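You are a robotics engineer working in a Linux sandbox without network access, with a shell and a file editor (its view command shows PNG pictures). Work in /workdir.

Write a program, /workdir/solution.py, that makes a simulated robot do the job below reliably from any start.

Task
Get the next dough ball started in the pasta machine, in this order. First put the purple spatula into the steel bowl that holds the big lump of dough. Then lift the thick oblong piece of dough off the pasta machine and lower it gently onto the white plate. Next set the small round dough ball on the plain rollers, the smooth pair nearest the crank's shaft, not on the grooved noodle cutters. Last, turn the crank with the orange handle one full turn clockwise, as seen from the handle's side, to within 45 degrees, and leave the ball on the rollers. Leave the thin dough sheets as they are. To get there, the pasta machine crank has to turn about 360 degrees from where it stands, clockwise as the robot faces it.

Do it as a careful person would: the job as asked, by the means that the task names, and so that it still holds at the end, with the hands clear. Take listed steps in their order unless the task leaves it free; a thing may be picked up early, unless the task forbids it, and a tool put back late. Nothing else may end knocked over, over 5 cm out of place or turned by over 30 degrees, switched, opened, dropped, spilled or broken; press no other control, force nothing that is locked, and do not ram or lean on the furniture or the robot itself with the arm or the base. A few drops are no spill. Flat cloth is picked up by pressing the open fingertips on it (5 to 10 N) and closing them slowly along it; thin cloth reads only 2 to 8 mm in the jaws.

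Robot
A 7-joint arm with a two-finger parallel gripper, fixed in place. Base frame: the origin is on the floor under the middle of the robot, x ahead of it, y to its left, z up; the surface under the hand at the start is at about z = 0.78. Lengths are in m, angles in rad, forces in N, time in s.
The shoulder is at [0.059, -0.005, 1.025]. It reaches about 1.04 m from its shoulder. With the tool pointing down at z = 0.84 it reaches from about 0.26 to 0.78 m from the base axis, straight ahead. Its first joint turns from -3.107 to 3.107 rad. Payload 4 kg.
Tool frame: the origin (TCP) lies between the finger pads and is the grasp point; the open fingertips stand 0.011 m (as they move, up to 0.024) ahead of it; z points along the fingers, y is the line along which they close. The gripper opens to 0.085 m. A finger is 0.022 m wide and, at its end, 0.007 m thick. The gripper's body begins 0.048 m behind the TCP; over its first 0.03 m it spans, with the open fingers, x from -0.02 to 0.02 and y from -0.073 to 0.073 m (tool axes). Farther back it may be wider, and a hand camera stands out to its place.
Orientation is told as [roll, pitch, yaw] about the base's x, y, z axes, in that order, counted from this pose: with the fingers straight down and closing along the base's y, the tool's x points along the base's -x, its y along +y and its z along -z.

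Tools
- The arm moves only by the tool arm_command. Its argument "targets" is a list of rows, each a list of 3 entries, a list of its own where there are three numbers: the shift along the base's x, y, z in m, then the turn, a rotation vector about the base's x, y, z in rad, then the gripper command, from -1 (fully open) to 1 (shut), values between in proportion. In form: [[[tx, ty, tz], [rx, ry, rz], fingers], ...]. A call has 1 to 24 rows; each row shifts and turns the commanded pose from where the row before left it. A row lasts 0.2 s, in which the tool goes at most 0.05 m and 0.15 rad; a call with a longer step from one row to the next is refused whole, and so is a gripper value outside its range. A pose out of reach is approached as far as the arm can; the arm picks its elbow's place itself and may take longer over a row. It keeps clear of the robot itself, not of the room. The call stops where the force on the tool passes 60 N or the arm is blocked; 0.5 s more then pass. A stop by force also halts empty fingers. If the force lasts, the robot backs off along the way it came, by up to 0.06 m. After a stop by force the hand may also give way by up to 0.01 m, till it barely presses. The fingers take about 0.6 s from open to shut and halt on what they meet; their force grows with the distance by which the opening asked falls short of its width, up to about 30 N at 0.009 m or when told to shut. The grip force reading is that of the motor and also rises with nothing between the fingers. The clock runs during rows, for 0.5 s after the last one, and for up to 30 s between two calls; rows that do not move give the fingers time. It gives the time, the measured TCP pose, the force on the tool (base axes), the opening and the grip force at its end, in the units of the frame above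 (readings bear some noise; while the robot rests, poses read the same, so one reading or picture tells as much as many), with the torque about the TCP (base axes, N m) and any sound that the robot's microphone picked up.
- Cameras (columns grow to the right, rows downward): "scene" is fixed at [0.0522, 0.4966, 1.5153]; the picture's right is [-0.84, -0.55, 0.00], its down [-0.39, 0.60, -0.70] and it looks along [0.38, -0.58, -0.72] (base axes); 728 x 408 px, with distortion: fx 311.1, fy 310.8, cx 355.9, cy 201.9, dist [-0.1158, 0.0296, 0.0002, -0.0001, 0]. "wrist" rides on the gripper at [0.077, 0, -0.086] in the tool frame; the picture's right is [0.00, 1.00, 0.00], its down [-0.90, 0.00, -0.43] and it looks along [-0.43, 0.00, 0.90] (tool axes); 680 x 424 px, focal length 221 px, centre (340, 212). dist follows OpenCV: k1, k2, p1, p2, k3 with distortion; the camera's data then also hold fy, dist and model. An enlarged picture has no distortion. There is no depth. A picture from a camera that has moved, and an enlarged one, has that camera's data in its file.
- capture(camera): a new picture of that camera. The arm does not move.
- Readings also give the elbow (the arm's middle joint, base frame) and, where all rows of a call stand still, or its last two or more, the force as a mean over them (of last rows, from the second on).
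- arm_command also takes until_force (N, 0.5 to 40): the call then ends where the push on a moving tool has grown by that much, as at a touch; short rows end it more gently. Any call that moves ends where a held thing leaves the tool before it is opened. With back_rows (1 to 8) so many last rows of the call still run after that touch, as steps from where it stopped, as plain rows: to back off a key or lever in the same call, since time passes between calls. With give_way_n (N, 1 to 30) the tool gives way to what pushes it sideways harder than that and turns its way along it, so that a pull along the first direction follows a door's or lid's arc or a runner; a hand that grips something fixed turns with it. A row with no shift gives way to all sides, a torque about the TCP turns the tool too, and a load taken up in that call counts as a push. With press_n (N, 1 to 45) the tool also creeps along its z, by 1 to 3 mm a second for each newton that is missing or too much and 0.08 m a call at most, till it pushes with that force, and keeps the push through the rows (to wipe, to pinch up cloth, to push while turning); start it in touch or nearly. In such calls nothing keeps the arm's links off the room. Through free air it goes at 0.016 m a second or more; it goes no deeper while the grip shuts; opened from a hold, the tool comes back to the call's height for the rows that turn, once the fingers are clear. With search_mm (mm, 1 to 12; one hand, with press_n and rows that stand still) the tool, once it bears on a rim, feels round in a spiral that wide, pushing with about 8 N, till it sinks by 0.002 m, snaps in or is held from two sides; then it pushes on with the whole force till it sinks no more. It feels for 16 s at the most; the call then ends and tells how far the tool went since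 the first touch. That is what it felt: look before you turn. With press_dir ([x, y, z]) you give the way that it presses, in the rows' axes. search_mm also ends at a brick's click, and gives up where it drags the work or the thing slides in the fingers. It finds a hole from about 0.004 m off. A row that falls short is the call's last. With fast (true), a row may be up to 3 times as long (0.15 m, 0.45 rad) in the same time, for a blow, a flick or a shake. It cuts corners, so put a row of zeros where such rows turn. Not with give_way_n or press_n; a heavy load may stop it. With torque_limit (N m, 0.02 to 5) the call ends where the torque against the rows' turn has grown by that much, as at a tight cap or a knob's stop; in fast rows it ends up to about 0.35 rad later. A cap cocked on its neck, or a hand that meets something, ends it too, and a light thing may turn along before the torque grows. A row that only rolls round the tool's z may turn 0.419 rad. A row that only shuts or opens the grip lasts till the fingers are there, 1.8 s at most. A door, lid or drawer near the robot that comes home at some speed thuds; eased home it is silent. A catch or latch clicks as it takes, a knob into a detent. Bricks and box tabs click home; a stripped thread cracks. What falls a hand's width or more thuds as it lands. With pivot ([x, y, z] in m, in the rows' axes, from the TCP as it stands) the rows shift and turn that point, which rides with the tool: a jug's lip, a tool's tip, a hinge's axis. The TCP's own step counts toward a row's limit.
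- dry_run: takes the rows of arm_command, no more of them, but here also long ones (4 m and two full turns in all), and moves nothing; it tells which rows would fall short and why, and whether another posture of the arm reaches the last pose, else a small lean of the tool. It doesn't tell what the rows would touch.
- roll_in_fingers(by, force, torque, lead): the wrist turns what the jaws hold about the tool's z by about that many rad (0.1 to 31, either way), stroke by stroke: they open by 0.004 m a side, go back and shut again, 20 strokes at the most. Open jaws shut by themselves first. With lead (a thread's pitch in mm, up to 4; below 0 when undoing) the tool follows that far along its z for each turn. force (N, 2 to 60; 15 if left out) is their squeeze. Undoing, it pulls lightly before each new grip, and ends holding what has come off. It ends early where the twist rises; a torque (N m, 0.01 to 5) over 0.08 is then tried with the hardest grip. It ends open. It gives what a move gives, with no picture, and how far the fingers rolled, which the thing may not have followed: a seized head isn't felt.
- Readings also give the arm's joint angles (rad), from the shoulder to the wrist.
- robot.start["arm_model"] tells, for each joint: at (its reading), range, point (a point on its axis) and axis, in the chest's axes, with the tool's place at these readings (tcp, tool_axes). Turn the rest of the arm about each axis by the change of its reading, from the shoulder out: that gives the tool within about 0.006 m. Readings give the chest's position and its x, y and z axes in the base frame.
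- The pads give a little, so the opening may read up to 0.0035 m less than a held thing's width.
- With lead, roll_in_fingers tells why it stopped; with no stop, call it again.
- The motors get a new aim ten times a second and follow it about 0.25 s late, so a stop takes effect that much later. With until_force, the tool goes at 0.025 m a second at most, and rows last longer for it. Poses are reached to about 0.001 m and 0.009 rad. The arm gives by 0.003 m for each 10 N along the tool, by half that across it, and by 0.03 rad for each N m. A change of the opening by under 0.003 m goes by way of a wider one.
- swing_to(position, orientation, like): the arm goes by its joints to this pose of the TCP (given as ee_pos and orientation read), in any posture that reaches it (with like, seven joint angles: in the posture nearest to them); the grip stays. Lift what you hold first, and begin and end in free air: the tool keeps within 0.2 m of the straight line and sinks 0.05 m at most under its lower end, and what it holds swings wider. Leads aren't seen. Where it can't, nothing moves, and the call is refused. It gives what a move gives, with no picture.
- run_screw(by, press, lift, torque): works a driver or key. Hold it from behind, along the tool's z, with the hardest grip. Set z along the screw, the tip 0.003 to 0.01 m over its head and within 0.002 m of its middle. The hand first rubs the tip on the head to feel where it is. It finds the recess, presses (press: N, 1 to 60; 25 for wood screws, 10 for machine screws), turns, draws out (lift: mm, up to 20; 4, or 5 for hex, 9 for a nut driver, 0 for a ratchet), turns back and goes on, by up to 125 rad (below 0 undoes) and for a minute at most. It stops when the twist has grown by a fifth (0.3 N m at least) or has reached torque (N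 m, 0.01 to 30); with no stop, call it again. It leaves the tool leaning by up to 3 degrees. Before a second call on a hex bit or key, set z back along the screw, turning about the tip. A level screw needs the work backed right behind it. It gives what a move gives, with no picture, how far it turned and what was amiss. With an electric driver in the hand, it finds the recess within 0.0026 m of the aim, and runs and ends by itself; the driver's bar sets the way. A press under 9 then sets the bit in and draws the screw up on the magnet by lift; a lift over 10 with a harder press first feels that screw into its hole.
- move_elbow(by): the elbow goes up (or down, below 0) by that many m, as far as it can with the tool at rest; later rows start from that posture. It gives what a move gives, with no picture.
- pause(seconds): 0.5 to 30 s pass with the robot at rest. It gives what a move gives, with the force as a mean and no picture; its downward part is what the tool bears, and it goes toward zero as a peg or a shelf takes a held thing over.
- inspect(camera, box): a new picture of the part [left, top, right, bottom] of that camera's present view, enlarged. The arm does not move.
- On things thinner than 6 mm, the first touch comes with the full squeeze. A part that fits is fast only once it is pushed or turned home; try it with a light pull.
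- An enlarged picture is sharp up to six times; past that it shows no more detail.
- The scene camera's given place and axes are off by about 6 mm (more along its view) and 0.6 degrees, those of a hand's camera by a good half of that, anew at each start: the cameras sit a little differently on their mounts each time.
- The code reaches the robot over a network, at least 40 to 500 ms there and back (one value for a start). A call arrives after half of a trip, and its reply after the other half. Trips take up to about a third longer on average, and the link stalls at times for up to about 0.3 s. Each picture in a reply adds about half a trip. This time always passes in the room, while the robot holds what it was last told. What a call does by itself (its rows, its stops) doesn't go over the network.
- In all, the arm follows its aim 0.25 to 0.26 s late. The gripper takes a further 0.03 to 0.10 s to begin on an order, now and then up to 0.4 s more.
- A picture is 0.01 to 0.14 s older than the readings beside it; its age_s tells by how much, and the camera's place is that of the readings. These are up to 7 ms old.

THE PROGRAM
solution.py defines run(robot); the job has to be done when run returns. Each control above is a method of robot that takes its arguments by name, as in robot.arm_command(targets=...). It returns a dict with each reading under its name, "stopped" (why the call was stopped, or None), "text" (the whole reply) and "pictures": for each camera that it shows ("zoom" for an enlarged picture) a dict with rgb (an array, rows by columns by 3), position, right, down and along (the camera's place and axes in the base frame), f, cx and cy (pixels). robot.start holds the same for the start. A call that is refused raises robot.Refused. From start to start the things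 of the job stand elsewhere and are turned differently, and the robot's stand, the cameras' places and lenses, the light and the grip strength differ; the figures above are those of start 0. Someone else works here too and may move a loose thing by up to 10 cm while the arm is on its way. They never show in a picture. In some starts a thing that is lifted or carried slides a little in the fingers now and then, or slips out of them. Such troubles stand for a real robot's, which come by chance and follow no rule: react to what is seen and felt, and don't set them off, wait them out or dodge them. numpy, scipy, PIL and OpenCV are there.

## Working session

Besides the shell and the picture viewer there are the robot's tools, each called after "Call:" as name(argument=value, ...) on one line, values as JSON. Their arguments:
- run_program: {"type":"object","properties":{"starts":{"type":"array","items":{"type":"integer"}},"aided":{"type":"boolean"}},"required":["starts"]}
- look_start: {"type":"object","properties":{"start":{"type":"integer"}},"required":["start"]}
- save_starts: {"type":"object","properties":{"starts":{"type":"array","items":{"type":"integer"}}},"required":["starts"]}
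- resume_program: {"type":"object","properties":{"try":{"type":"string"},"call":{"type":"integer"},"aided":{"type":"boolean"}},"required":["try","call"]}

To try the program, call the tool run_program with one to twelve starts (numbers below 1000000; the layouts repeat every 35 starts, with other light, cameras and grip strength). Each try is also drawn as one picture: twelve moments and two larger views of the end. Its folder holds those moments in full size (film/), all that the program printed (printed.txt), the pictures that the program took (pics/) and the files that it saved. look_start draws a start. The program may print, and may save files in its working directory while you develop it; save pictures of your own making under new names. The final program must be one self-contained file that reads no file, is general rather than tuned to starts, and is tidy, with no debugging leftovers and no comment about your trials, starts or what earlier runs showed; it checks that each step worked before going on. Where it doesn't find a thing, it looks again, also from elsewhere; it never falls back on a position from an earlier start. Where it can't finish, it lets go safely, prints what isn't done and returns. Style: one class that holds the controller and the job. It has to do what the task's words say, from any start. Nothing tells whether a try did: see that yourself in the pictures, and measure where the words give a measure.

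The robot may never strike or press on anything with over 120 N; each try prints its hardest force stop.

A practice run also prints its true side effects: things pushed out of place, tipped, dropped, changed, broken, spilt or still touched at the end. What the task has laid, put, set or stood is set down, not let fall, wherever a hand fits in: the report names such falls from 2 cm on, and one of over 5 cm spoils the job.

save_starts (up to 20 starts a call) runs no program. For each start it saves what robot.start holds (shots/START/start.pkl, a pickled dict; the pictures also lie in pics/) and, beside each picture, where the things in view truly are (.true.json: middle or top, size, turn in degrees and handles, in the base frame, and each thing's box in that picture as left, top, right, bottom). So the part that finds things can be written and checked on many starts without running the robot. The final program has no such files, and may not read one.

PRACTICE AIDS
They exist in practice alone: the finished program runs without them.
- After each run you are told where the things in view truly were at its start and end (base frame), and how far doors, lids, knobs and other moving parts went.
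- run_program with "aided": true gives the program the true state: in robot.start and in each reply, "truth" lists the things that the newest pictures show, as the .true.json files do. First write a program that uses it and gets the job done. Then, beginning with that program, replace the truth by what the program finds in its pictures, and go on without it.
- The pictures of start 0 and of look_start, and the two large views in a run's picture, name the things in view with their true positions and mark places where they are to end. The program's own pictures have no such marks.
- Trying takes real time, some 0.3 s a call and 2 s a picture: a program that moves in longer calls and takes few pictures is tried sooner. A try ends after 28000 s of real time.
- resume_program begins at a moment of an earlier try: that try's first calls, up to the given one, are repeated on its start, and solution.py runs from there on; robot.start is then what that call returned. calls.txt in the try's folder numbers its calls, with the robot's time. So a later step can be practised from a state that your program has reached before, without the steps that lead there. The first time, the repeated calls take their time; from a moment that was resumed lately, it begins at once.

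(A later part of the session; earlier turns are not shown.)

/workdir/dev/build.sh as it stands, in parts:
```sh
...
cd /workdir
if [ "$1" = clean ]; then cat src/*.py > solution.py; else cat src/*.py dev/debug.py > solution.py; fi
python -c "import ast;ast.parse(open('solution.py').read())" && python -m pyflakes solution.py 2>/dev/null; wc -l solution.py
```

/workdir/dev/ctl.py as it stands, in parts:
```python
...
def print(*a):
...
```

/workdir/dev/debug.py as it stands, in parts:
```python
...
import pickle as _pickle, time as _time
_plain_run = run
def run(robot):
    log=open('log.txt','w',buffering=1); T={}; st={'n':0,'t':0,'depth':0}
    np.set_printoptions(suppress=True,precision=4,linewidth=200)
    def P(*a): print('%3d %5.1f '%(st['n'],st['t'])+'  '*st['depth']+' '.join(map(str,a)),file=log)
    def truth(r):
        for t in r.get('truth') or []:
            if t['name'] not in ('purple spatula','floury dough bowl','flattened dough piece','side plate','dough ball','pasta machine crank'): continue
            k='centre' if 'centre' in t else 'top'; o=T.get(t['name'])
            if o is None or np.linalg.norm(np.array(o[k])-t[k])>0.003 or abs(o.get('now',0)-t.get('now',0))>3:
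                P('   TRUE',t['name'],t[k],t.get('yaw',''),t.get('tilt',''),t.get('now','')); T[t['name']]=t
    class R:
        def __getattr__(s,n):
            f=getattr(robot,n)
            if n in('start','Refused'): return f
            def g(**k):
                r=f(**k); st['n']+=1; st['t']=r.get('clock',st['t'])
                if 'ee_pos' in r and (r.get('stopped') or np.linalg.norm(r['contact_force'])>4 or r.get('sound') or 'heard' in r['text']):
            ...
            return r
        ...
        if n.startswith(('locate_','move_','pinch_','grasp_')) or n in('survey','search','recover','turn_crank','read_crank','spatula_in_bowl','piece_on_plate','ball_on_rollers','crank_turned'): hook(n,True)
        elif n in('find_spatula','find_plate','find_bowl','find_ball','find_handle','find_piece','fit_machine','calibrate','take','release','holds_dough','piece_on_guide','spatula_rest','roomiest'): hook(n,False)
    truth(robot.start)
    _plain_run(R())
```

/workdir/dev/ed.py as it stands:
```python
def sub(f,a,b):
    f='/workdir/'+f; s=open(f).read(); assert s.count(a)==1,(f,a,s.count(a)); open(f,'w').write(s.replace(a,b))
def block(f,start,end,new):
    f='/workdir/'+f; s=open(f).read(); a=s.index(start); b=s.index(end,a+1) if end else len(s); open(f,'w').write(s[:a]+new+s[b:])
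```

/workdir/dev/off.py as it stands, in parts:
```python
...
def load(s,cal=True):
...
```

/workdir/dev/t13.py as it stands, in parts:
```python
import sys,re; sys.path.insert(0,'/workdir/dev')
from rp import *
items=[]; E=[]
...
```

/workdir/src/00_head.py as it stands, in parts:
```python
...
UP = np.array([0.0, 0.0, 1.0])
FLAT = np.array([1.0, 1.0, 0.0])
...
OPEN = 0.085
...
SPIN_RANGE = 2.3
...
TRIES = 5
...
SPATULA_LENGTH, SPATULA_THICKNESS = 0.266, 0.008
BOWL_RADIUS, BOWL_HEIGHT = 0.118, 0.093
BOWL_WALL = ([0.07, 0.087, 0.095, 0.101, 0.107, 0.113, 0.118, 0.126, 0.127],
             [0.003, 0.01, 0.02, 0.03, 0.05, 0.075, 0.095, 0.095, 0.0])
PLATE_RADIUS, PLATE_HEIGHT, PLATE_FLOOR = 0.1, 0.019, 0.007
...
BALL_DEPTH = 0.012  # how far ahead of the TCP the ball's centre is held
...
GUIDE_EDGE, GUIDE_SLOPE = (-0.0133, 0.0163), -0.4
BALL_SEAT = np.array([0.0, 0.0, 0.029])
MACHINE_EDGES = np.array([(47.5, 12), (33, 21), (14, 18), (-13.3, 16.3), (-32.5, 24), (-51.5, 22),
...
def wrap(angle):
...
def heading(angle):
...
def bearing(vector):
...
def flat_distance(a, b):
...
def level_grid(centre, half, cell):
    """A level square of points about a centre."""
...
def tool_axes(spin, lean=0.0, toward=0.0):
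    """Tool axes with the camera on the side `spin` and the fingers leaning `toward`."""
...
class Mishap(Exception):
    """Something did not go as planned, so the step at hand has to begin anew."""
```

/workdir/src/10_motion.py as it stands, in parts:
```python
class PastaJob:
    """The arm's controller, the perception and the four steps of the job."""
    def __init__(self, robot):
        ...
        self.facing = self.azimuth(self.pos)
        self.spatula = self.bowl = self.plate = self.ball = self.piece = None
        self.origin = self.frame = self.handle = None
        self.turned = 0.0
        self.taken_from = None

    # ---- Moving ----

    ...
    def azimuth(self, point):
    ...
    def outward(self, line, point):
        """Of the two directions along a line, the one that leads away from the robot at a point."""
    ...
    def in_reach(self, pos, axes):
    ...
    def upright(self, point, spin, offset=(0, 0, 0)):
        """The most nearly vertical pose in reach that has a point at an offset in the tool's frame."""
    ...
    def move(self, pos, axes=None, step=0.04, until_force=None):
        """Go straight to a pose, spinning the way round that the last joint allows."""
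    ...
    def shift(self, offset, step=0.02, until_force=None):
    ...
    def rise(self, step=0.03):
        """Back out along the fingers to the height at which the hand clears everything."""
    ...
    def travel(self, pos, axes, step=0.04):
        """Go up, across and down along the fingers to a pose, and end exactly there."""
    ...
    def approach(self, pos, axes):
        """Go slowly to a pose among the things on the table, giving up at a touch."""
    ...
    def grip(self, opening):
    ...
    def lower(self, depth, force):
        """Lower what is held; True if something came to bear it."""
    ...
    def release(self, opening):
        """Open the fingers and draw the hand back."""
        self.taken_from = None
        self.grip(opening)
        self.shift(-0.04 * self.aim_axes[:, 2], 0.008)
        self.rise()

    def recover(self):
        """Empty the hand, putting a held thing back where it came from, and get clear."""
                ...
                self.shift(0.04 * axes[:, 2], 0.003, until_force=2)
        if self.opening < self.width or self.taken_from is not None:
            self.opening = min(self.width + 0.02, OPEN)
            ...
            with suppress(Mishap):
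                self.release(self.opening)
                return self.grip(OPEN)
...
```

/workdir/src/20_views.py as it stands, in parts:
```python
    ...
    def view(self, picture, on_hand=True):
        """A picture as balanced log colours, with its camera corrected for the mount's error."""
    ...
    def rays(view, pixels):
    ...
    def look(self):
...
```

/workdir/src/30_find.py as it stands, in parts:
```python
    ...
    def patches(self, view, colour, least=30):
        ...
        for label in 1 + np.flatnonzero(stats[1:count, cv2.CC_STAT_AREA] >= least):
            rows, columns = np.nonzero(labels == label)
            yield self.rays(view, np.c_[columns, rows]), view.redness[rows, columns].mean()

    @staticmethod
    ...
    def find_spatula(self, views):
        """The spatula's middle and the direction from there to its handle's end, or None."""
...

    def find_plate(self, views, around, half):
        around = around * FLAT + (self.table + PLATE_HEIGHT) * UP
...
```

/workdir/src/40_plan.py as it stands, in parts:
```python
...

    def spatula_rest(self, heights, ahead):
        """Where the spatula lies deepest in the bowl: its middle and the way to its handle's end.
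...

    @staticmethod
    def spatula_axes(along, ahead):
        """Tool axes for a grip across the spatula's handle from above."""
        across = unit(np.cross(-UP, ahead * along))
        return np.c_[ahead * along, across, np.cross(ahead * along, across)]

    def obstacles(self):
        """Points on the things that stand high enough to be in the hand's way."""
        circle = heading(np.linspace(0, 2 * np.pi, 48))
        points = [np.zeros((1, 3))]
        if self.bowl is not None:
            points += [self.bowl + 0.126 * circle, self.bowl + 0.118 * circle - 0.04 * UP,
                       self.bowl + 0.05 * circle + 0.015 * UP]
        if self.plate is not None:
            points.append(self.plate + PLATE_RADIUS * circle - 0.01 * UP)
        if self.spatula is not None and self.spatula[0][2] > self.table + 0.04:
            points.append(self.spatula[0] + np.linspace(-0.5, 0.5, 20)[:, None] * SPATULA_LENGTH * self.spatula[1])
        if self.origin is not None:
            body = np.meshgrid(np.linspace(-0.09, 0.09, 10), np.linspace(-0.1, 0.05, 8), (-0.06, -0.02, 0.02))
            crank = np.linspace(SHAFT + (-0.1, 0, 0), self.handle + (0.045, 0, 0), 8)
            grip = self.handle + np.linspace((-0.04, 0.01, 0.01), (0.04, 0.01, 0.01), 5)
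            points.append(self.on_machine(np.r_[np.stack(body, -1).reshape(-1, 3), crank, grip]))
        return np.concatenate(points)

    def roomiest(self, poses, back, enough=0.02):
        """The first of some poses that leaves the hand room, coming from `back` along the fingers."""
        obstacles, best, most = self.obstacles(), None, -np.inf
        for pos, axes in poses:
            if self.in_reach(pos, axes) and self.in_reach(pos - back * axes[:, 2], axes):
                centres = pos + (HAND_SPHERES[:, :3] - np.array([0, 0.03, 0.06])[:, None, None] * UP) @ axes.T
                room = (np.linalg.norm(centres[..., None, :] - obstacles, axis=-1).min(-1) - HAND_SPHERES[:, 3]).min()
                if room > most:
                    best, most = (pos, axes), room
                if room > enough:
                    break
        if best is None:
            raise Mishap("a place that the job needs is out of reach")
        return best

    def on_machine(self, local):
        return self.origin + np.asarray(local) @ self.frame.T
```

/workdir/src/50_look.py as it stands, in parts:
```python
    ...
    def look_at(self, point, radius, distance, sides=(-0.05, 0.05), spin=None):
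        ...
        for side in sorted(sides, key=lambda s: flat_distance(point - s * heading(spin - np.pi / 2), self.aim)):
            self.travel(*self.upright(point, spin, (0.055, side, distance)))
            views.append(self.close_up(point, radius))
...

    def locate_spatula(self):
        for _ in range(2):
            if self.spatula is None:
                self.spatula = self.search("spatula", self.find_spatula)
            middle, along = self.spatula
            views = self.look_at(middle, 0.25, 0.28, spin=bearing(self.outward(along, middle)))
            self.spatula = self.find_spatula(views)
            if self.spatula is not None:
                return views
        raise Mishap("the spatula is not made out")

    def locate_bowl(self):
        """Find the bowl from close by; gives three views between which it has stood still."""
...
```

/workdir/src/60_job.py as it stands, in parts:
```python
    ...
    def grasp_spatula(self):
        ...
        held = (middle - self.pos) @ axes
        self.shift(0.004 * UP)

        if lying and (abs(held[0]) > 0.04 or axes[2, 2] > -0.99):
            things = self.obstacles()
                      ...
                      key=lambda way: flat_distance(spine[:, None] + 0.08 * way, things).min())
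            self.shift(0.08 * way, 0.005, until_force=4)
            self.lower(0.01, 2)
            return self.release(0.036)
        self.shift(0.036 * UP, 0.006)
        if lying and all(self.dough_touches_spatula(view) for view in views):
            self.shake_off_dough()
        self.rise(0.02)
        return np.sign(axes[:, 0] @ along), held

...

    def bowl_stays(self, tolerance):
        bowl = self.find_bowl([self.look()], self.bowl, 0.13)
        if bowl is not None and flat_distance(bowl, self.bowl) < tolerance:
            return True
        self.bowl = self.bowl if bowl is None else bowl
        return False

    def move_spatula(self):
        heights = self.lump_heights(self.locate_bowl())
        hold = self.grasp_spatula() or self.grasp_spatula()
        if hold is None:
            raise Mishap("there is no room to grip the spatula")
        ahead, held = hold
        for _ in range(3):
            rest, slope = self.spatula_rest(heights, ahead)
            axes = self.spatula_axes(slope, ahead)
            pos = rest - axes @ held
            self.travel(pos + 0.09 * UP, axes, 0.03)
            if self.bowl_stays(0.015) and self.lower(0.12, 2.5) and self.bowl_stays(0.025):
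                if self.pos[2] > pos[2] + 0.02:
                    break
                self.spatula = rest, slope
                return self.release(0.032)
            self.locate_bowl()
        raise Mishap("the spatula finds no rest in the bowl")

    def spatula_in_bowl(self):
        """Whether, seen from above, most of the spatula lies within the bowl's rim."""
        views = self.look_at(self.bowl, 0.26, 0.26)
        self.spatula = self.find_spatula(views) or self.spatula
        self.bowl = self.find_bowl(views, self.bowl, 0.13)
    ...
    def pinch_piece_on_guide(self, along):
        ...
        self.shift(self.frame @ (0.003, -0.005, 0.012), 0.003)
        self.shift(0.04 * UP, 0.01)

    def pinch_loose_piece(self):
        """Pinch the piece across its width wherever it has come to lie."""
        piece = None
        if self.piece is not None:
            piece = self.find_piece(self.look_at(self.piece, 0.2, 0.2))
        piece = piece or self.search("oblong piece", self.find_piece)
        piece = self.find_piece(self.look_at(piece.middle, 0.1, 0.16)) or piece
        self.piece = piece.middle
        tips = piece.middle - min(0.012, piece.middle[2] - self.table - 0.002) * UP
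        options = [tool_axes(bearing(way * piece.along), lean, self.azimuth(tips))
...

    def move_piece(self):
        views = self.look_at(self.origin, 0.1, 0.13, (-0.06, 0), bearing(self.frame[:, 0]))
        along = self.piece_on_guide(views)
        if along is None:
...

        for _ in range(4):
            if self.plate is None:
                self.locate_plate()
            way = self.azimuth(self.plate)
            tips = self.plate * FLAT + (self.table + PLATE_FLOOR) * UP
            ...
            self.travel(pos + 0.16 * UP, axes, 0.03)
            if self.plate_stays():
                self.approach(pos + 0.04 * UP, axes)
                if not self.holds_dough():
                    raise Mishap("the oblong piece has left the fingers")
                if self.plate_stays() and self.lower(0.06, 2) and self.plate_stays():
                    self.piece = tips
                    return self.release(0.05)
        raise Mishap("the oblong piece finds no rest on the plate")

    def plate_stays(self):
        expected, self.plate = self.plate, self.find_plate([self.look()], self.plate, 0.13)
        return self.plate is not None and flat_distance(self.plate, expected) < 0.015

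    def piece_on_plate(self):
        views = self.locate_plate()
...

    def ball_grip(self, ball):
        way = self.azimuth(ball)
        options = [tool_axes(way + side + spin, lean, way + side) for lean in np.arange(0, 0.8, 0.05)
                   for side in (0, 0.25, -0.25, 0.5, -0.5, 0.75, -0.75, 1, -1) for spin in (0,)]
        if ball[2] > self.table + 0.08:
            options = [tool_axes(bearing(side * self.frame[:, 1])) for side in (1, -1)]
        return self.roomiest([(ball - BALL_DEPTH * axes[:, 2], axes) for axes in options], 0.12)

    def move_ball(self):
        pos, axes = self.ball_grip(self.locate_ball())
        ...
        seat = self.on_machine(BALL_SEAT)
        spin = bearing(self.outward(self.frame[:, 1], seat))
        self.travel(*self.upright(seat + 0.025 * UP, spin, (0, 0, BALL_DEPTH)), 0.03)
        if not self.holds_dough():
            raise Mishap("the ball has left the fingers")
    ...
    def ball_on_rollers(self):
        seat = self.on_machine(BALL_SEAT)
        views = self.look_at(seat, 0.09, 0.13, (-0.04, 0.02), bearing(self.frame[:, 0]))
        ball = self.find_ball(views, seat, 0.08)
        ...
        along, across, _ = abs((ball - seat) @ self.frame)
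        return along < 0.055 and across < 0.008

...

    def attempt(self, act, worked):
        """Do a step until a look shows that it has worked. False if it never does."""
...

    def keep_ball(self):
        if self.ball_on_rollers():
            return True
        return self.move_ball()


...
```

View /tmp/m.png

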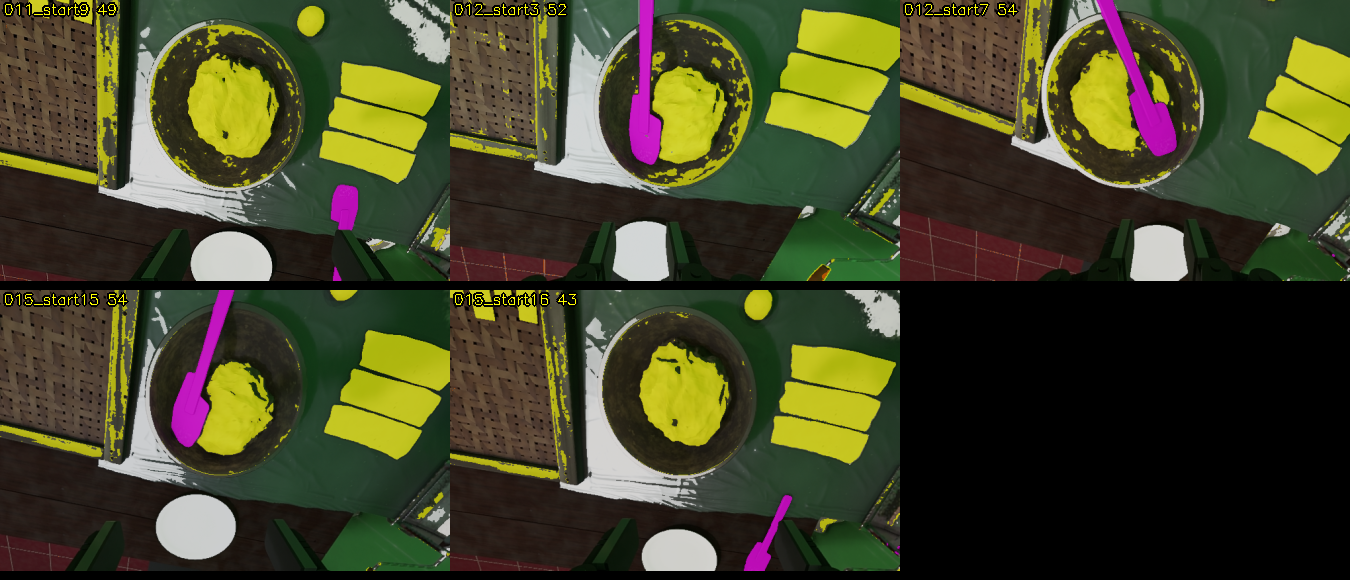

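```bash
cd /workdir && python - <<'EOF'
import sys; sys.path.insert(0,'/workdir/dev')
from ed import *
sub('src/00_head.py','BALL_SEAT = np.array([0.0, 0.0, 0.029])','BALL_SEAT = np.array([0.0, 0.0, 0.031])')
sub('src/00_head.py','self.spatula = self.bowl = self.plate = self.ball = self.piece = None','self.spatula = self.bowl = self.rests = self.plate = self.ball = None')
sub('src/00_head.py','        self.taken_from = None\n','        self.taken_from = None\n        self.freed_at = self.pos\n')
sub('src/10_motion.py','''        """Open the fingers and draw the hand back."""
        self.taken_from = None
''','''        """Open the fingers and draw the hand back."""
        if self.opening < 0.03:
            self.freed_at = self.pos
        self.taken_from = None
''')
block('src/10_motion.py','        if self.opening < self.width or self.taken_from','        for _ in range(3):','''        opening = max(self.opening, min(self.width + 0.02, OPEN), 0.03)
''')
sub('src/10_motion.py','self.release(self.opening)','self.release(opening)')
f='src/30_find.py'
sub(f,'''            rows, columns = np.nonzero(labels == label)
            yield self.rays(view, np.c_[columns, rows]), view.redness[rows, columns].mean()
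''','''            patch = labels == label
            if not (patch[[0, -1]].any() or patch[:, [0, -1]].any()):
                yield self.rays(view, np.argwhere(patch)[:, ::-1]), view.redness[patch].mean()
''')
sub(f,'''    def find_plate(self''','''    def ring_stays(self, centre, radius, channel, tolerance):
        """Whether a new picture shows a round thing no farther than a tolerance from its place."""
        centres = level_grid(centre, 0.12, 0.005).reshape(-1, 3)
        scores = self.ring_score([self.look()], channel, centres, radius, 0.005, False)
        return scores[flat_distance(centres, centre) < tolerance].max() > max(0.88 * scores.max(), 0.2)

    def find_plate(self''')
block('src/40_plan.py','    def spatula_rest','    @staticmethod\n    def spatula_axes','''    @staticmethod
    def spatula_rests(heights):
        """Ways for the spatula to lie in the bowl, about the bowl's foot; deep ones cost least."""
        blade = [(s, t) for s in np.arange(-0.122, -0.04, 0.01) for t in (-0.027, -0.013, 0, 0.013, 0.027)]
        stem = [(s, t) for s in np.arange(-0.04, 0.134, 0.005) for t in (-0.009, 0.009)]
        s, t = np.array([(-0.133, -0.015), (-0.133, 0.015)] + blade + stem).T
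        way, aside, out, pitch = (a.reshape(-1, 1) for a in np.meshgrid(
            np.arange(0, 2 * np.pi, np.pi / 16), np.arange(-0.07, 0.071, 0.01),
            np.arange(0.015, 0.07, 0.01), np.arange(0.05, 0.5, 0.075)))
        along, across = heading(way), heading(way + np.pi / 2)
        points = (out + s * np.cos(pitch))[..., None] * along + (aside + t)[..., None] * across
        radii = np.linalg.norm(points, axis=-1)
        cells = (points[..., :2].transpose(2, 0, 1) + 0.116) / 0.002
        floor = np.maximum(ndimage.map_coordinates(heights, cells, order=1), np.interp(radii, *BOWL_WALL))
        level = (floor - s * np.sin(pitch)).max(1, keepdims=True) + SPATULA_THICKNESS / 2
        cost = level - 0.018 * np.sin(pitch) + 0.6 * np.maximum(np.hypot(out, aside) - 0.062, 0)
        return SimpleNamespace(middles=out * along[:, 0] + aside * across[:, 0] + level * UP,
                               alongs=along[:, 0] * np.cos(pitch) + UP * np.sin(pitch),
                               costs=cost[:, 0] + (radii[:, s < -0.04].max(1) > 0.111))

    def spatula_rest(self, ahead):
        """The best place for the spatula in the bowl: its middle and the way to its handle's end.

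        The hand, whose camera is `ahead` (1) or behind (-1) on that way, must reach the place,
        and the handle must leave room over the plate and the ball.
        """
        middles, alongs = self.bowl * FLAT + self.table * UP + self.rests.middles, self.rests.alongs
        spins = abs(wrap(bearing(ahead * alongs.T) - self.azimuth(self.bowl)))
        costs = self.rests.costs + (spins > SPIN_RANGE - 0.1)
        ends = middles + alongs * SPATULA_LENGTH / 2
        if self.plate is not None:
            costs += 0.3 * np.maximum(0.14 - flat_distance(ends, self.plate), 0)
        if self.ball is not None:
            way_in = self.ball - 0.07 * heading(self.azimuth(self.ball))
            costs += 0.3 * np.maximum(0.14 - flat_distance(ends, way_in), 0)
        for best in np.argsort(costs)[:2000]:
            if self.in_reach(middles[best] + 0.09 * UP, self.spatula_axes(alongs[best], ahead)):
                return middles[best], alongs[best]
        raise Mishap("the bowl is out of reach")

''')
l='src/50_look.py'
sub(l,"self.upright(point, spin, (0.055, side, distance))","self.upright(point, spin, (0.055 if radius < 0.2 else 0.01, side, distance))")
block(l,'    def locate_spatula','    def locate_bowl','''    def locate_spatula(self):
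        """Find the spatula from right above it; gives the views."""
        for _ in range(4):
            middle, along = self.spatula or self.search("spatula", self.find_spatula)
            views = self.look_at(middle, 0.25, 0.26, spin=bearing(self.outward(along, middle)))
            self.spatula = self.find_spatula(views)
            if self.spatula is not None and np.linalg.norm(self.spatula[0] - middle) < 0.04:
                return views
        raise Mishap("the spatula is not made out")

''')
j='src/60_job.py'
sub(j,'''        self.shift(0.004 * UP)

''','''
''')
sub(j,'''            self.shift(0.08 * way, 0.005, until_force=4)
''','''            self.shift(0.004 * UP)
            self.shift(0.08 * way, 0.005, until_force=4)
''')
sub(j,'''        self.shift(0.036 * UP, 0.006)
''','''        self.shift(0.04 * UP, 0.01)
''')
sub(j,'''        self.rise(0.02)
        return np.sign(axes''','''        return np.sign(axes''')
block(j,'    def bowl_stays','    def spatula_in_bowl','''    def bowl_stays(self, tolerance):
        return self.ring_stays(self.bowl, BOWL_RADIUS, lambda view: view.warmth, tolerance)

    def move_spatula(self):
        views = self.locate_bowl()
        self.rests = self.rests or self.spatula_rests(self.lump_heights(views))
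        hold = self.grasp_spatula() or self.grasp_spatula()
        if hold is None:
            raise Mishap("there is no room to grip the spatula")
        ahead, held = hold
        for _ in range(3):
            self.spatula = rest, slope = self.spatula_rest(ahead)
            axes = self.spatula_axes(slope, ahead)
            pos = rest - axes @ held
            self.travel(pos + 0.09 * UP, axes, 0.03)
            if self.bowl_stays(0.012):
                self.move(pos + 0.045 * UP, step=0.015)
                if self.lower(0.07, 2.5) and self.bowl_stays(0.02):
                    break
            self.locate_bowl()
        else:
            raise Mishap("the bowl does not stay in its place")
        if self.pos[2] > pos[2] + 0.015:
            self.lower(self.pos[2] - pos[2] - 0.005, 5)
        if self.pos[2] > pos[2] + 0.03:
            self.rests = None
            raise Mishap("the spatula finds no rest in the bowl")
        self.release(0.032)

''')
sub(j,'''        piece = None
        if self.piece is not None:
            piece = self.find_piece(self.look_at(self.piece, 0.2, 0.2))
''','''        piece = self.find_piece(self.look_at(self.freed_at * FLAT + self.table * UP, 0.25, 0.24))
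''')
sub(j,"        self.piece = piece.middle\n","")
block(j,"            if self.plate_stays():\n                self.approach","    def piece_on_plate",'''            if self.plate_stays():
                self.approach(pos + 0.04 * UP, axes)
                if not self.holds_dough():
                    raise Mishap("the oblong piece has left the fingers")
                if self.lower(0.06, 2) and self.plate_stays():
                    return self.release(0.05)
            self.locate_plate()
        raise Mishap("the oblong piece finds no rest on the plate")

    def plate_stays(self):
        return self.ring_stays(self.plate, PLATE_RADIUS, lambda view: view.light, 0.015)

''')
sub(j,'''        for _ in range(4):
            if self.plate is None:
                self.locate_plate()
            way''','''        for _ in range(3):
            way''')
sub(j,'''    def move_piece(self):
''','''    def move_piece(self):
        self.locate_plate()
''')
block(j,"    def ball_grip","    def move_ball",'''    def ball_grip(self, ball):
        """A pose with the ball between the fingers; on the machine they close along the rollers."""
        if ball[2] > self.table + 0.08:
            return self.upright(ball, bearing(self.outward(self.frame[:, 1], ball)), (0, 0, BALL_DEPTH))
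        options = [tool_axes(self.azimuth(ball) + side, lean, self.azimuth(ball) + side)
                   for lean in np.arange(0, 0.8, 0.05) for side in sorted(np.arange(-1.5, 1.6, 0.25), key=abs)]
        return self.roomiest([(ball - BALL_DEPTH * axes[:, 2], axes) for axes in options], 0.12)

''')
sub(j,'''        spin = bearing(self.outward(self.frame[:, 1], seat))
        self.travel(*self.upright(seat + 0.025 * UP, spin, (0, 0, BALL_DEPTH)), 0.03)
''','''        self.travel(*self.ball_grip(seat + 0.025 * UP), 0.03)
''')
sub(j,"views = self.look_at(seat, 0.09, 0.13, (-0.04, 0.02)","views = self.look_at(seat, 0.09, 0.13, (-0.03, 0.03)")
sub(j,"across < 0.008","across < 0.016")
block(j,"    def attempt","    def keep_ball",'''    def attempt(self, act, worked, highest):
        """Do a step until a look shows that it has worked. False if it never does.

        A thing that left the hand above the height `highest` is taken up and set down again.
        """
        for tries_left in reversed(range(TRIES)):
            self.guarded(act)
            if self.guarded(worked) and (self.freed_at[2] < self.table + highest or tries_left < 2):
                return True
        return False

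    def guarded(self, action):
        try:
            return action()
        except Mishap as mishap:
            print(f"Starting over: {mishap}.")
            self.recover()
            return False

    def work(self):
        steps = [("find the pasta machine", self.survey, lambda: self.origin is not None, np.inf),
                 ("put the spatula into the bowl", self.move_spatula, self.spatula_in_bowl, 0.15),
                 ("lay the oblong piece on the plate", self.move_piece, self.piece_on_plate, 0.06),
                 ("set the ball on the plain rollers", self.move_ball, self.ball_on_rollers, 0.165),
                 ("turn the crank", self.turn_crank, self.crank_turned, np.inf),
                 ("leave the ball on the rollers", self.keep_ball, self.ball_on_rollers, np.inf)]
        try:
            while steps and self.attempt(*steps[0][1:]):
                steps.pop(0)
            self.travel(*self.upright(self.table_middle() + 0.3 * UP, self.facing))
        except (Mishap, self.robot.Refused) as trouble:
            print(f"Stopping: {trouble}.")
        print("Not done: " + "; ".join(step[0] for step in steps) + "." if steps else "The job is done.")

''')
sub(j,'''        if self.ball_on_rollers():
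            return True
        return self.move_ball()
''','''        if not self.ball_on_rollers():
            self.move_ball()
''')
d='dev/debug.py'
sub(d,"'piece_on_guide','spatula_rest'","'piece_on_guide','ring_stays','spatula_rest'")
sub(d,"    truth(robot.start)\n","""    truth(robot.start)
    for ball_or_piece,frac in FAULTS.get(tuple(np.round(robot.start['ee_pos'],3)),FAULTS.get('all',[])): inject(ball_or_piece,frac,P)
""")
sub(d,"_plain_run = run\n","""_plain_run = run
FAULTS={}
def inject(where,frac,P):
    '''practice only: open the fingers once, part of the way along a carry, to test the recovery'''
    import inspect
    f=PastaJob.travel; done=[]
    def g(self,pos,axes,step=0.04):
        fr=inspect.currentframe().f_back
        while fr.f_code.co_name=='g': fr=fr.f_back
        if not done and fr.f_code.co_name==where and self.taken_from is not None and flat_distance(pos,self.aim)>0.2 and (frac>=0 or flat_distance(pos,self.plate)<0.1):
            done.append(1); self.rise(); p=self.aim+abs(frac)*(pos-self.aim)*FLAT
            self.move(p,axes if abs(frac)>0.5 else None,step); P('INJECT',where,frac)
            o=self.opening; self.grip(0.06); self.grip(o)
            if where=='move_spatula': self.taken_from=None; raise Mishap('injected')
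        return f(self,pos,axes,step)
    PastaJob.travel=g
""")
EOF
python - <<'EOF'
import pickle,numpy as np
for s in range(20): print(s,tuple(np.round(pickle.load(open(f'/workdir/shots/{s}/start.pkl','rb'))['ee_pos'],3).tolist()),end='; ')
EOF
dev/build.sh
```

```text
0 (0.365, -0.09, 1.176); 1 (0.235, -0.294, 1.16); 2 (0.359, -0.287, 1.148); 3 (0.424, -0.178, 1.108); 4 (0.2, -0.318, 1.177); 5 (0.456, 0.058, 1.121); 6 (0.419, -0.19, 1.114); 7 (0.256, -0.276, 1.171); 8 (0.258, -0.274, 1.149); 9 (0.437, -0.144, 1.107); 10 (0.374, 0.047, 1.169); 11 (0.415, -0.09, 1.134); 12 (0.349, 0.141, 1.192); 13 (0.376, 0.019, 1.189); 14 (0.517, 0.168, 1.094); 15 (0.391, 0.241, 1.122); 16 (0.376, -0.018, 1.127); 17 (0.376, -0.012, 1.168); 18 (0.404, -0.22, 1.097); 19 (0.222, -0.303, 1.153); 1204 solution.pyTraceback (most recent call last):
  File "<stdin>", line 4, in <module>
  File "/workdir/dev/ed.py", line 2, in sub
    f='/workdir/'+f; s=open(f).read(); assert s.count(a)==1,(f,a,s.count(a)); open(f,'w').write(s.replace(a,b))
                                              ^^^^^^^^^^^^^
AssertionError: ('/workdir/src/00_head.py', 'self.spatula = self.bowl = self.plate = self.ball = self.piece = None', 0)
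```

```bash
cd /workdir && cat > /tmp/e1.py <<'EOF'
import sys; sys.path.insert(0,'/workdir/dev')
from ed import *
m='src/10_motion.py'
sub(m,'self.spatula = self.bowl = self.plate = self.ball = self.piece = None','self.spatula = self.bowl = self.rests = self.plate = self.ball = None')
sub(m,'        self.turned = 0.0\n        self.taken_from = None\n','        self.turned = 0.0\n        self.taken_from = None\n        self.freed_at = self.pos\n')
sub(m,'''        """Open the fingers and draw the hand back."""
''','''        """Open the fingers and draw the hand back."""
        if self.opening < 0.03:
            self.freed_at = self.pos
''')
block(m,'        if self.opening < self.width or self.taken_from','        for _ in range(3):','''        opening = max(self.opening, min(self.width + 0.02, OPEN), 0.03)
''')
sub(m,'self.release(self.opening)','self.release(opening)')
f='src/30_find.py'
sub(f,'''            rows, columns = np.nonzero(labels == label)
            yield self.rays(view, np.c_[columns, rows]), view.redness[rows, columns].mean()
''','''            patch = labels == label
            if not (patch[[0, -1]].any() or patch[:, [0, -1]].any()):
                yield self.rays(view, np.argwhere(patch)[:, ::-1]), view.redness[patch].mean()
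''')
sub(f,'''    def find_plate(self''','''    def ring_stays(self, centre, radius, channel, tolerance):
        """Whether a new picture shows a round thing no farther than a tolerance from its place."""
        centres = level_grid(centre, 0.12, 0.005).reshape(-1, 3)
        scores = self.ring_score([self.look()], channel, centres, radius, 0.005, False)
        return scores[flat_distance(centres, centre) < tolerance].max() > max(0.88 * scores.max(), 0.2)

    def find_plate(self''')
block('src/40_plan.py','    def spatula_rest','    @staticmethod\n    def spatula_axes','''    @staticmethod
    def spatula_rests(heights):
        """Ways for the spatula to lie in the bowl, about the bowl's foot; deep ones cost least."""
        blade = [(s, t) for s in np.arange(-0.122, -0.04, 0.01) for t in (-0.027, -0.013, 0, 0.013, 0.027)]
        stem = [(s, t) for s in np.arange(-0.04, 0.134, 0.005) for t in (-0.009, 0.009)]
        s, t = np.array([(-0.133, -0.015), (-0.133, 0.015)] + blade + stem).T
        way, aside, out, pitch = (a.reshape(-1, 1) for a in np.meshgrid(
            np.arange(0, 2 * np.pi, np.pi / 16), np.arange(-0.07, 0.071, 0.01),
            np.arange(0.015, 0.07, 0.01), np.arange(0.05, 0.5, 0.075)))
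        along, across = heading(way), heading(way + np.pi / 2)
        points = (out + s * np.cos(pitch))[..., None] * along + (aside + t)[..., None] * across
        radii = np.linalg.norm(points, axis=-1)
        cells = (points[..., :2].transpose(2, 0, 1) + 0.116) / 0.002
        floor = np.maximum(ndimage.map_coordinates(heights, cells, order=1), np.interp(radii, *BOWL_WALL))
        level = (floor - s * np.sin(pitch)).max(1, keepdims=True) + SPATULA_THICKNESS / 2
        cost = level - 0.018 * np.sin(pitch) + 0.6 * np.maximum(np.hypot(out, aside) - 0.062, 0)
        return SimpleNamespace(middles=out * along[:, 0] + aside * across[:, 0] + level * UP,
                               alongs=along[:, 0] * np.cos(pitch) + UP * np.sin(pitch),
                               costs=cost[:, 0] + (radii[:, s < -0.04].max(1) > 0.111))

    def spatula_rest(self, ahead):
        """The best place for the spatula in the bowl: its middle and the way to its handle's end.

        The hand, whose camera is `ahead` (1) or behind (-1) on that way, must reach the place,
        and the handle must leave room over the plate and the ball.
        """
        middles, alongs = self.bowl * FLAT + self.table * UP + self.rests.middles, self.rests.alongs
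        spins = abs(wrap(bearing(ahead * alongs.T) - self.azimuth(self.bowl)))
        costs = self.rests.costs + (spins > SPIN_RANGE - 0.1)
        ends = middles + alongs * SPATULA_LENGTH / 2
        if self.plate is not None:
            costs += 0.3 * np.maximum(0.14 - flat_distance(ends, self.plate), 0)
        if self.ball is not None:
            way_in = self.ball - 0.07 * heading(self.azimuth(self.ball))
            costs += 0.3 * np.maximum(0.14 - flat_distance(ends, way_in), 0)
        for best in np.argsort(costs)[:2000]:
            if self.in_reach(middles[best] + 0.09 * UP, self.spatula_axes(alongs[best], ahead)):
                return middles[best], alongs[best]
        raise Mishap("the bowl is out of reach")

''')
l='src/50_look.py'
sub(l,"self.upright(point, spin, (0.055, side, distance))","self.upright(point, spin, (0.055 if radius < 0.2 else 0.01, side, distance))")
block(l,'    def locate_spatula','    def locate_bowl','''    def locate_spatula(self):
        """Find the spatula from right above it; gives the views."""
        for _ in range(4):
            middle, along = self.spatula or self.search("spatula", self.find_spatula)
            views = self.look_at(middle, 0.25, 0.26, spin=bearing(self.outward(along, middle)))
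            self.spatula = self.find_spatula(views)
            if self.spatula is not None and np.linalg.norm(self.spatula[0] - middle) < 0.04:
                return views
        raise Mishap("the spatula is not made out")

''')
j='src/60_job.py'
sub(j,"        self.shift(0.004 * UP)\n\n","\n")
sub(j,"            self.shift(0.08 * way, 0.005, until_force=4)\n","            self.shift(0.004 * UP)\n            self.shift(0.08 * way, 0.005, until_force=4)\n")
sub(j,"        self.shift(0.036 * UP, 0.006)\n","        self.shift(0.04 * UP, 0.01)\n")
sub(j,"        self.rise(0.02)\n        return np.sign(axes","        return np.sign(axes")
block(j,'    def bowl_stays','    def spatula_in_bowl','''    def bowl_stays(self, tolerance):
        return self.ring_stays(self.bowl, BOWL_RADIUS, lambda view: view.warmth, tolerance)

    def move_spatula(self):
        views = self.locate_bowl()
        self.rests = self.rests or self.spatula_rests(self.lump_heights(views))
        hold = self.grasp_spatula() or self.grasp_spatula()
        if hold is None:
            raise Mishap("there is no room to grip the spatula")
        ahead, held = hold
        for _ in range(3):
            rest, slope = self.spatula_rest(ahead)
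            axes = self.spatula_axes(slope, ahead)
            pos = rest - axes @ held
            self.travel(pos + 0.09 * UP, axes, 0.03)
            if self.bowl_stays(0.012):
                self.move(pos + 0.045 * UP, step=0.015)
                if self.lower(0.07, 2.5) and self.bowl_stays(0.02):
                    break
            self.locate_bowl()
        else:
            raise Mishap("the bowl does not stay in its place")
        if self.pos[2] > pos[2] + 0.015:
            self.lower(self.pos[2] - pos[2] - 0.005, 5)
        if self.pos[2] > pos[2] + 0.03:
            self.rests = None
            raise Mishap("the spatula finds no rest in the bowl")
        self.spatula = rest, slope
        self.release(0.032)

''')
sub(j,'''        piece = None
        if self.piece is not None:
            piece = self.find_piece(self.look_at(self.piece, 0.2, 0.2))
''','''        piece = self.find_piece(self.look_at(self.freed_at * FLAT + self.table * UP, 0.25, 0.24))
''')
sub(j,"        self.piece = piece.middle\n","")
block(j,"            if self.plate_stays():\n                self.approach","    def piece_on_plate",'''            if self.plate_stays():
                self.approach(pos + 0.04 * UP, axes)
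                if not self.holds_dough():
                    raise Mishap("the oblong piece has left the fingers")
                if self.lower(0.06, 2) and self.plate_stays():
                    return self.release(0.05)
            self.locate_plate()
        raise Mishap("the oblong piece finds no rest on the plate")

    def plate_stays(self):
        return self.ring_stays(self.plate, PLATE_RADIUS, lambda view: view.light, 0.015)

''')
sub(j,'''        for _ in range(4):
            if self.plate is None:
                self.locate_plate()
            way''','''        for _ in range(3):
            way''')
sub(j,"    def move_piece(self):\n","    def move_piece(self):\n        self.locate_plate()\n")
block(j,"    def ball_grip","    def move_ball",'''    def ball_grip(self, ball):
        """A pose with the ball between the fingers; on the machine they close along the rollers."""
        if ball[2] > self.table + 0.08:
            return self.upright(ball, bearing(self.outward(self.frame[:, 1], ball)), (0, 0, BALL_DEPTH))
        options = [tool_axes(self.azimuth(ball) + side, lean, self.azimuth(ball) + side)
                   for lean in np.arange(0, 0.8, 0.05) for side in sorted(np.arange(-1.5, 1.6, 0.25), key=abs)]
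        return self.roomiest([(ball - BALL_DEPTH * axes[:, 2], axes) for axes in options], 0.12)

''')
sub(j,'''        spin = bearing(self.outward(self.frame[:, 1], seat))
        self.travel(*self.upright(seat + 0.025 * UP, spin, (0, 0, BALL_DEPTH)), 0.03)
''','''        self.travel(*self.ball_grip(seat + 0.025 * UP), 0.03)
''')
sub(j,"views = self.look_at(seat, 0.09, 0.13, (-0.04, 0.02)","views = self.look_at(seat, 0.09, 0.13, (-0.03, 0.03)")
sub(j,"across < 0.008","across < 0.016")
block(j,"    def attempt","    def keep_ball",'''    def attempt(self, act, worked, highest):
        """Do a step until a look shows that it has worked. False if it never does.

        A thing that left the hand above the height `highest` is taken up and set down again.
        """
        for tries_left in reversed(range(TRIES)):
            self.guarded(act)
            if self.guarded(worked) and (self.freed_at[2] < self.table + highest or tries_left < 2):
                return True
        return False

    def guarded(self, action):
        try:
            return action()
        except Mishap as mishap:
            print(f"Starting over: {mishap}.")
            self.recover()
            return False

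    def work(self):
        steps = [("find the pasta machine", self.survey, lambda: self.origin is not None, np.inf),
                 ("put the spatula into the bowl", self.move_spatula, self.spatula_in_bowl, 0.15),
                 ("lay the oblong piece on the plate", self.move_piece, self.piece_on_plate, 0.06),
                 ("set the ball on the plain rollers", self.move_ball, self.ball_on_rollers, 0.165),
                 ("turn the crank", self.turn_crank, self.crank_turned, np.inf),
                 ("leave the ball on the rollers", self.keep_ball, self.ball_on_rollers, np.inf)]
        try:
            while steps and self.attempt(*steps[0][1:]):
                steps.pop(0)
            self.travel(*self.upright(self.table_middle() + 0.3 * UP, self.facing))
        except (Mishap, self.robot.Refused) as trouble:
            print(f"Stopping: {trouble}.")
        print("Not done: " + "; ".join(step[0] for step in steps) + "." if steps else "The job is done.")

''')
sub(j,'''        if self.ball_on_rollers():
            return True
        return self.move_ball()
''','''        if not self.ball_on_rollers():
            self.move_ball()
''')
d='dev/debug.py'
sub(d,"'piece_on_guide','spatula_rest'","'piece_on_guide','ring_stays','spatula_rest'")
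sub(d,"    truth(robot.start)\n","""    truth(robot.start)
    for s,faults in FAULTS.items():
        if np.linalg.norm(np.array(robot.start['ee_pos'])-HOMES[s])<0.002:
            for where,frac in faults: inject(where,frac,P)
""")
sub(d,"_plain_run = run\n","""_plain_run = run
HOMES={0:(0.365,-0.09,1.176),1:(0.235,-0.294,1.16),3:(0.424,-0.178,1.108),4:(0.2,-0.318,1.177),6:(0.419,-0.19,1.114),7:(0.256,-0.276,1.171),8:(0.258,-0.274,1.149),11:(0.415,-0.09,1.134),12:(0.349,0.141,1.192),14:(0.517,0.168,1.094),17:(0.376,-0.012,1.168),18:(0.404,-0.22,1.097),19:(0.222,-0.303,1.153)}
FAULTS={}
def inject(where,frac,P):
    '''practice only: open the fingers once, part of the way along a carry, to test the recovery'''
    import inspect
    f=PastaJob.travel; done=[]
    def g(self,pos,axes,step=0.04):
        fr=inspect.currentframe().f_back
        while fr.f_code.co_name=='g': fr=fr.f_back
        if not done and fr.f_code.co_name==where and self.taken_from is not None and flat_distance(pos,self.aim)>0.15 and (frac>=0 or flat_distance(pos,self.plate)<0.1):
            done.append(1); self.rise(); p=self.aim+abs(frac)*(pos-self.aim)*FLAT
            self.move(p,axes if abs(frac)>0.5 else None,step); P('INJECT',where,frac)
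            o=self.opening; self.grip(0.06); self.grip(o)
            if where=='move_spatula': self.taken_from=None; raise Mishap('injected')
        return f(self,pos,axes,step)
    PastaJob.travel=g
""")
EOF
python /tmp/e1.py && cat > dev/faults.py <<'EOF'
FAULTS={3:[('move_spatula',1.0),('move_piece',0.6),('move_ball',0.05)],
        7:[('move_spatula',0.55),('move_piece',-1.0),('move_ball',0.4)],
        14:[('move_spatula',0.7),('move_piece',0.05),('move_ball',0.7)],
        17:[('move_spatula',0.4),('move_piece',-0.5),('move_ball',1.0)]}
EOF
sed -i 's#else cat src/\*.py dev/debug.py > solution.py#elif [ "$1" = faults ]; then cat src/*.py dev/debug.py dev/faults.py > solution.py; else cat src/*.py dev/debug.py > solution.py#' dev/build.sh && dev/build.sh faults && python dev/t13.py | grep -c None
```

```text
1246 solution.py
6
```

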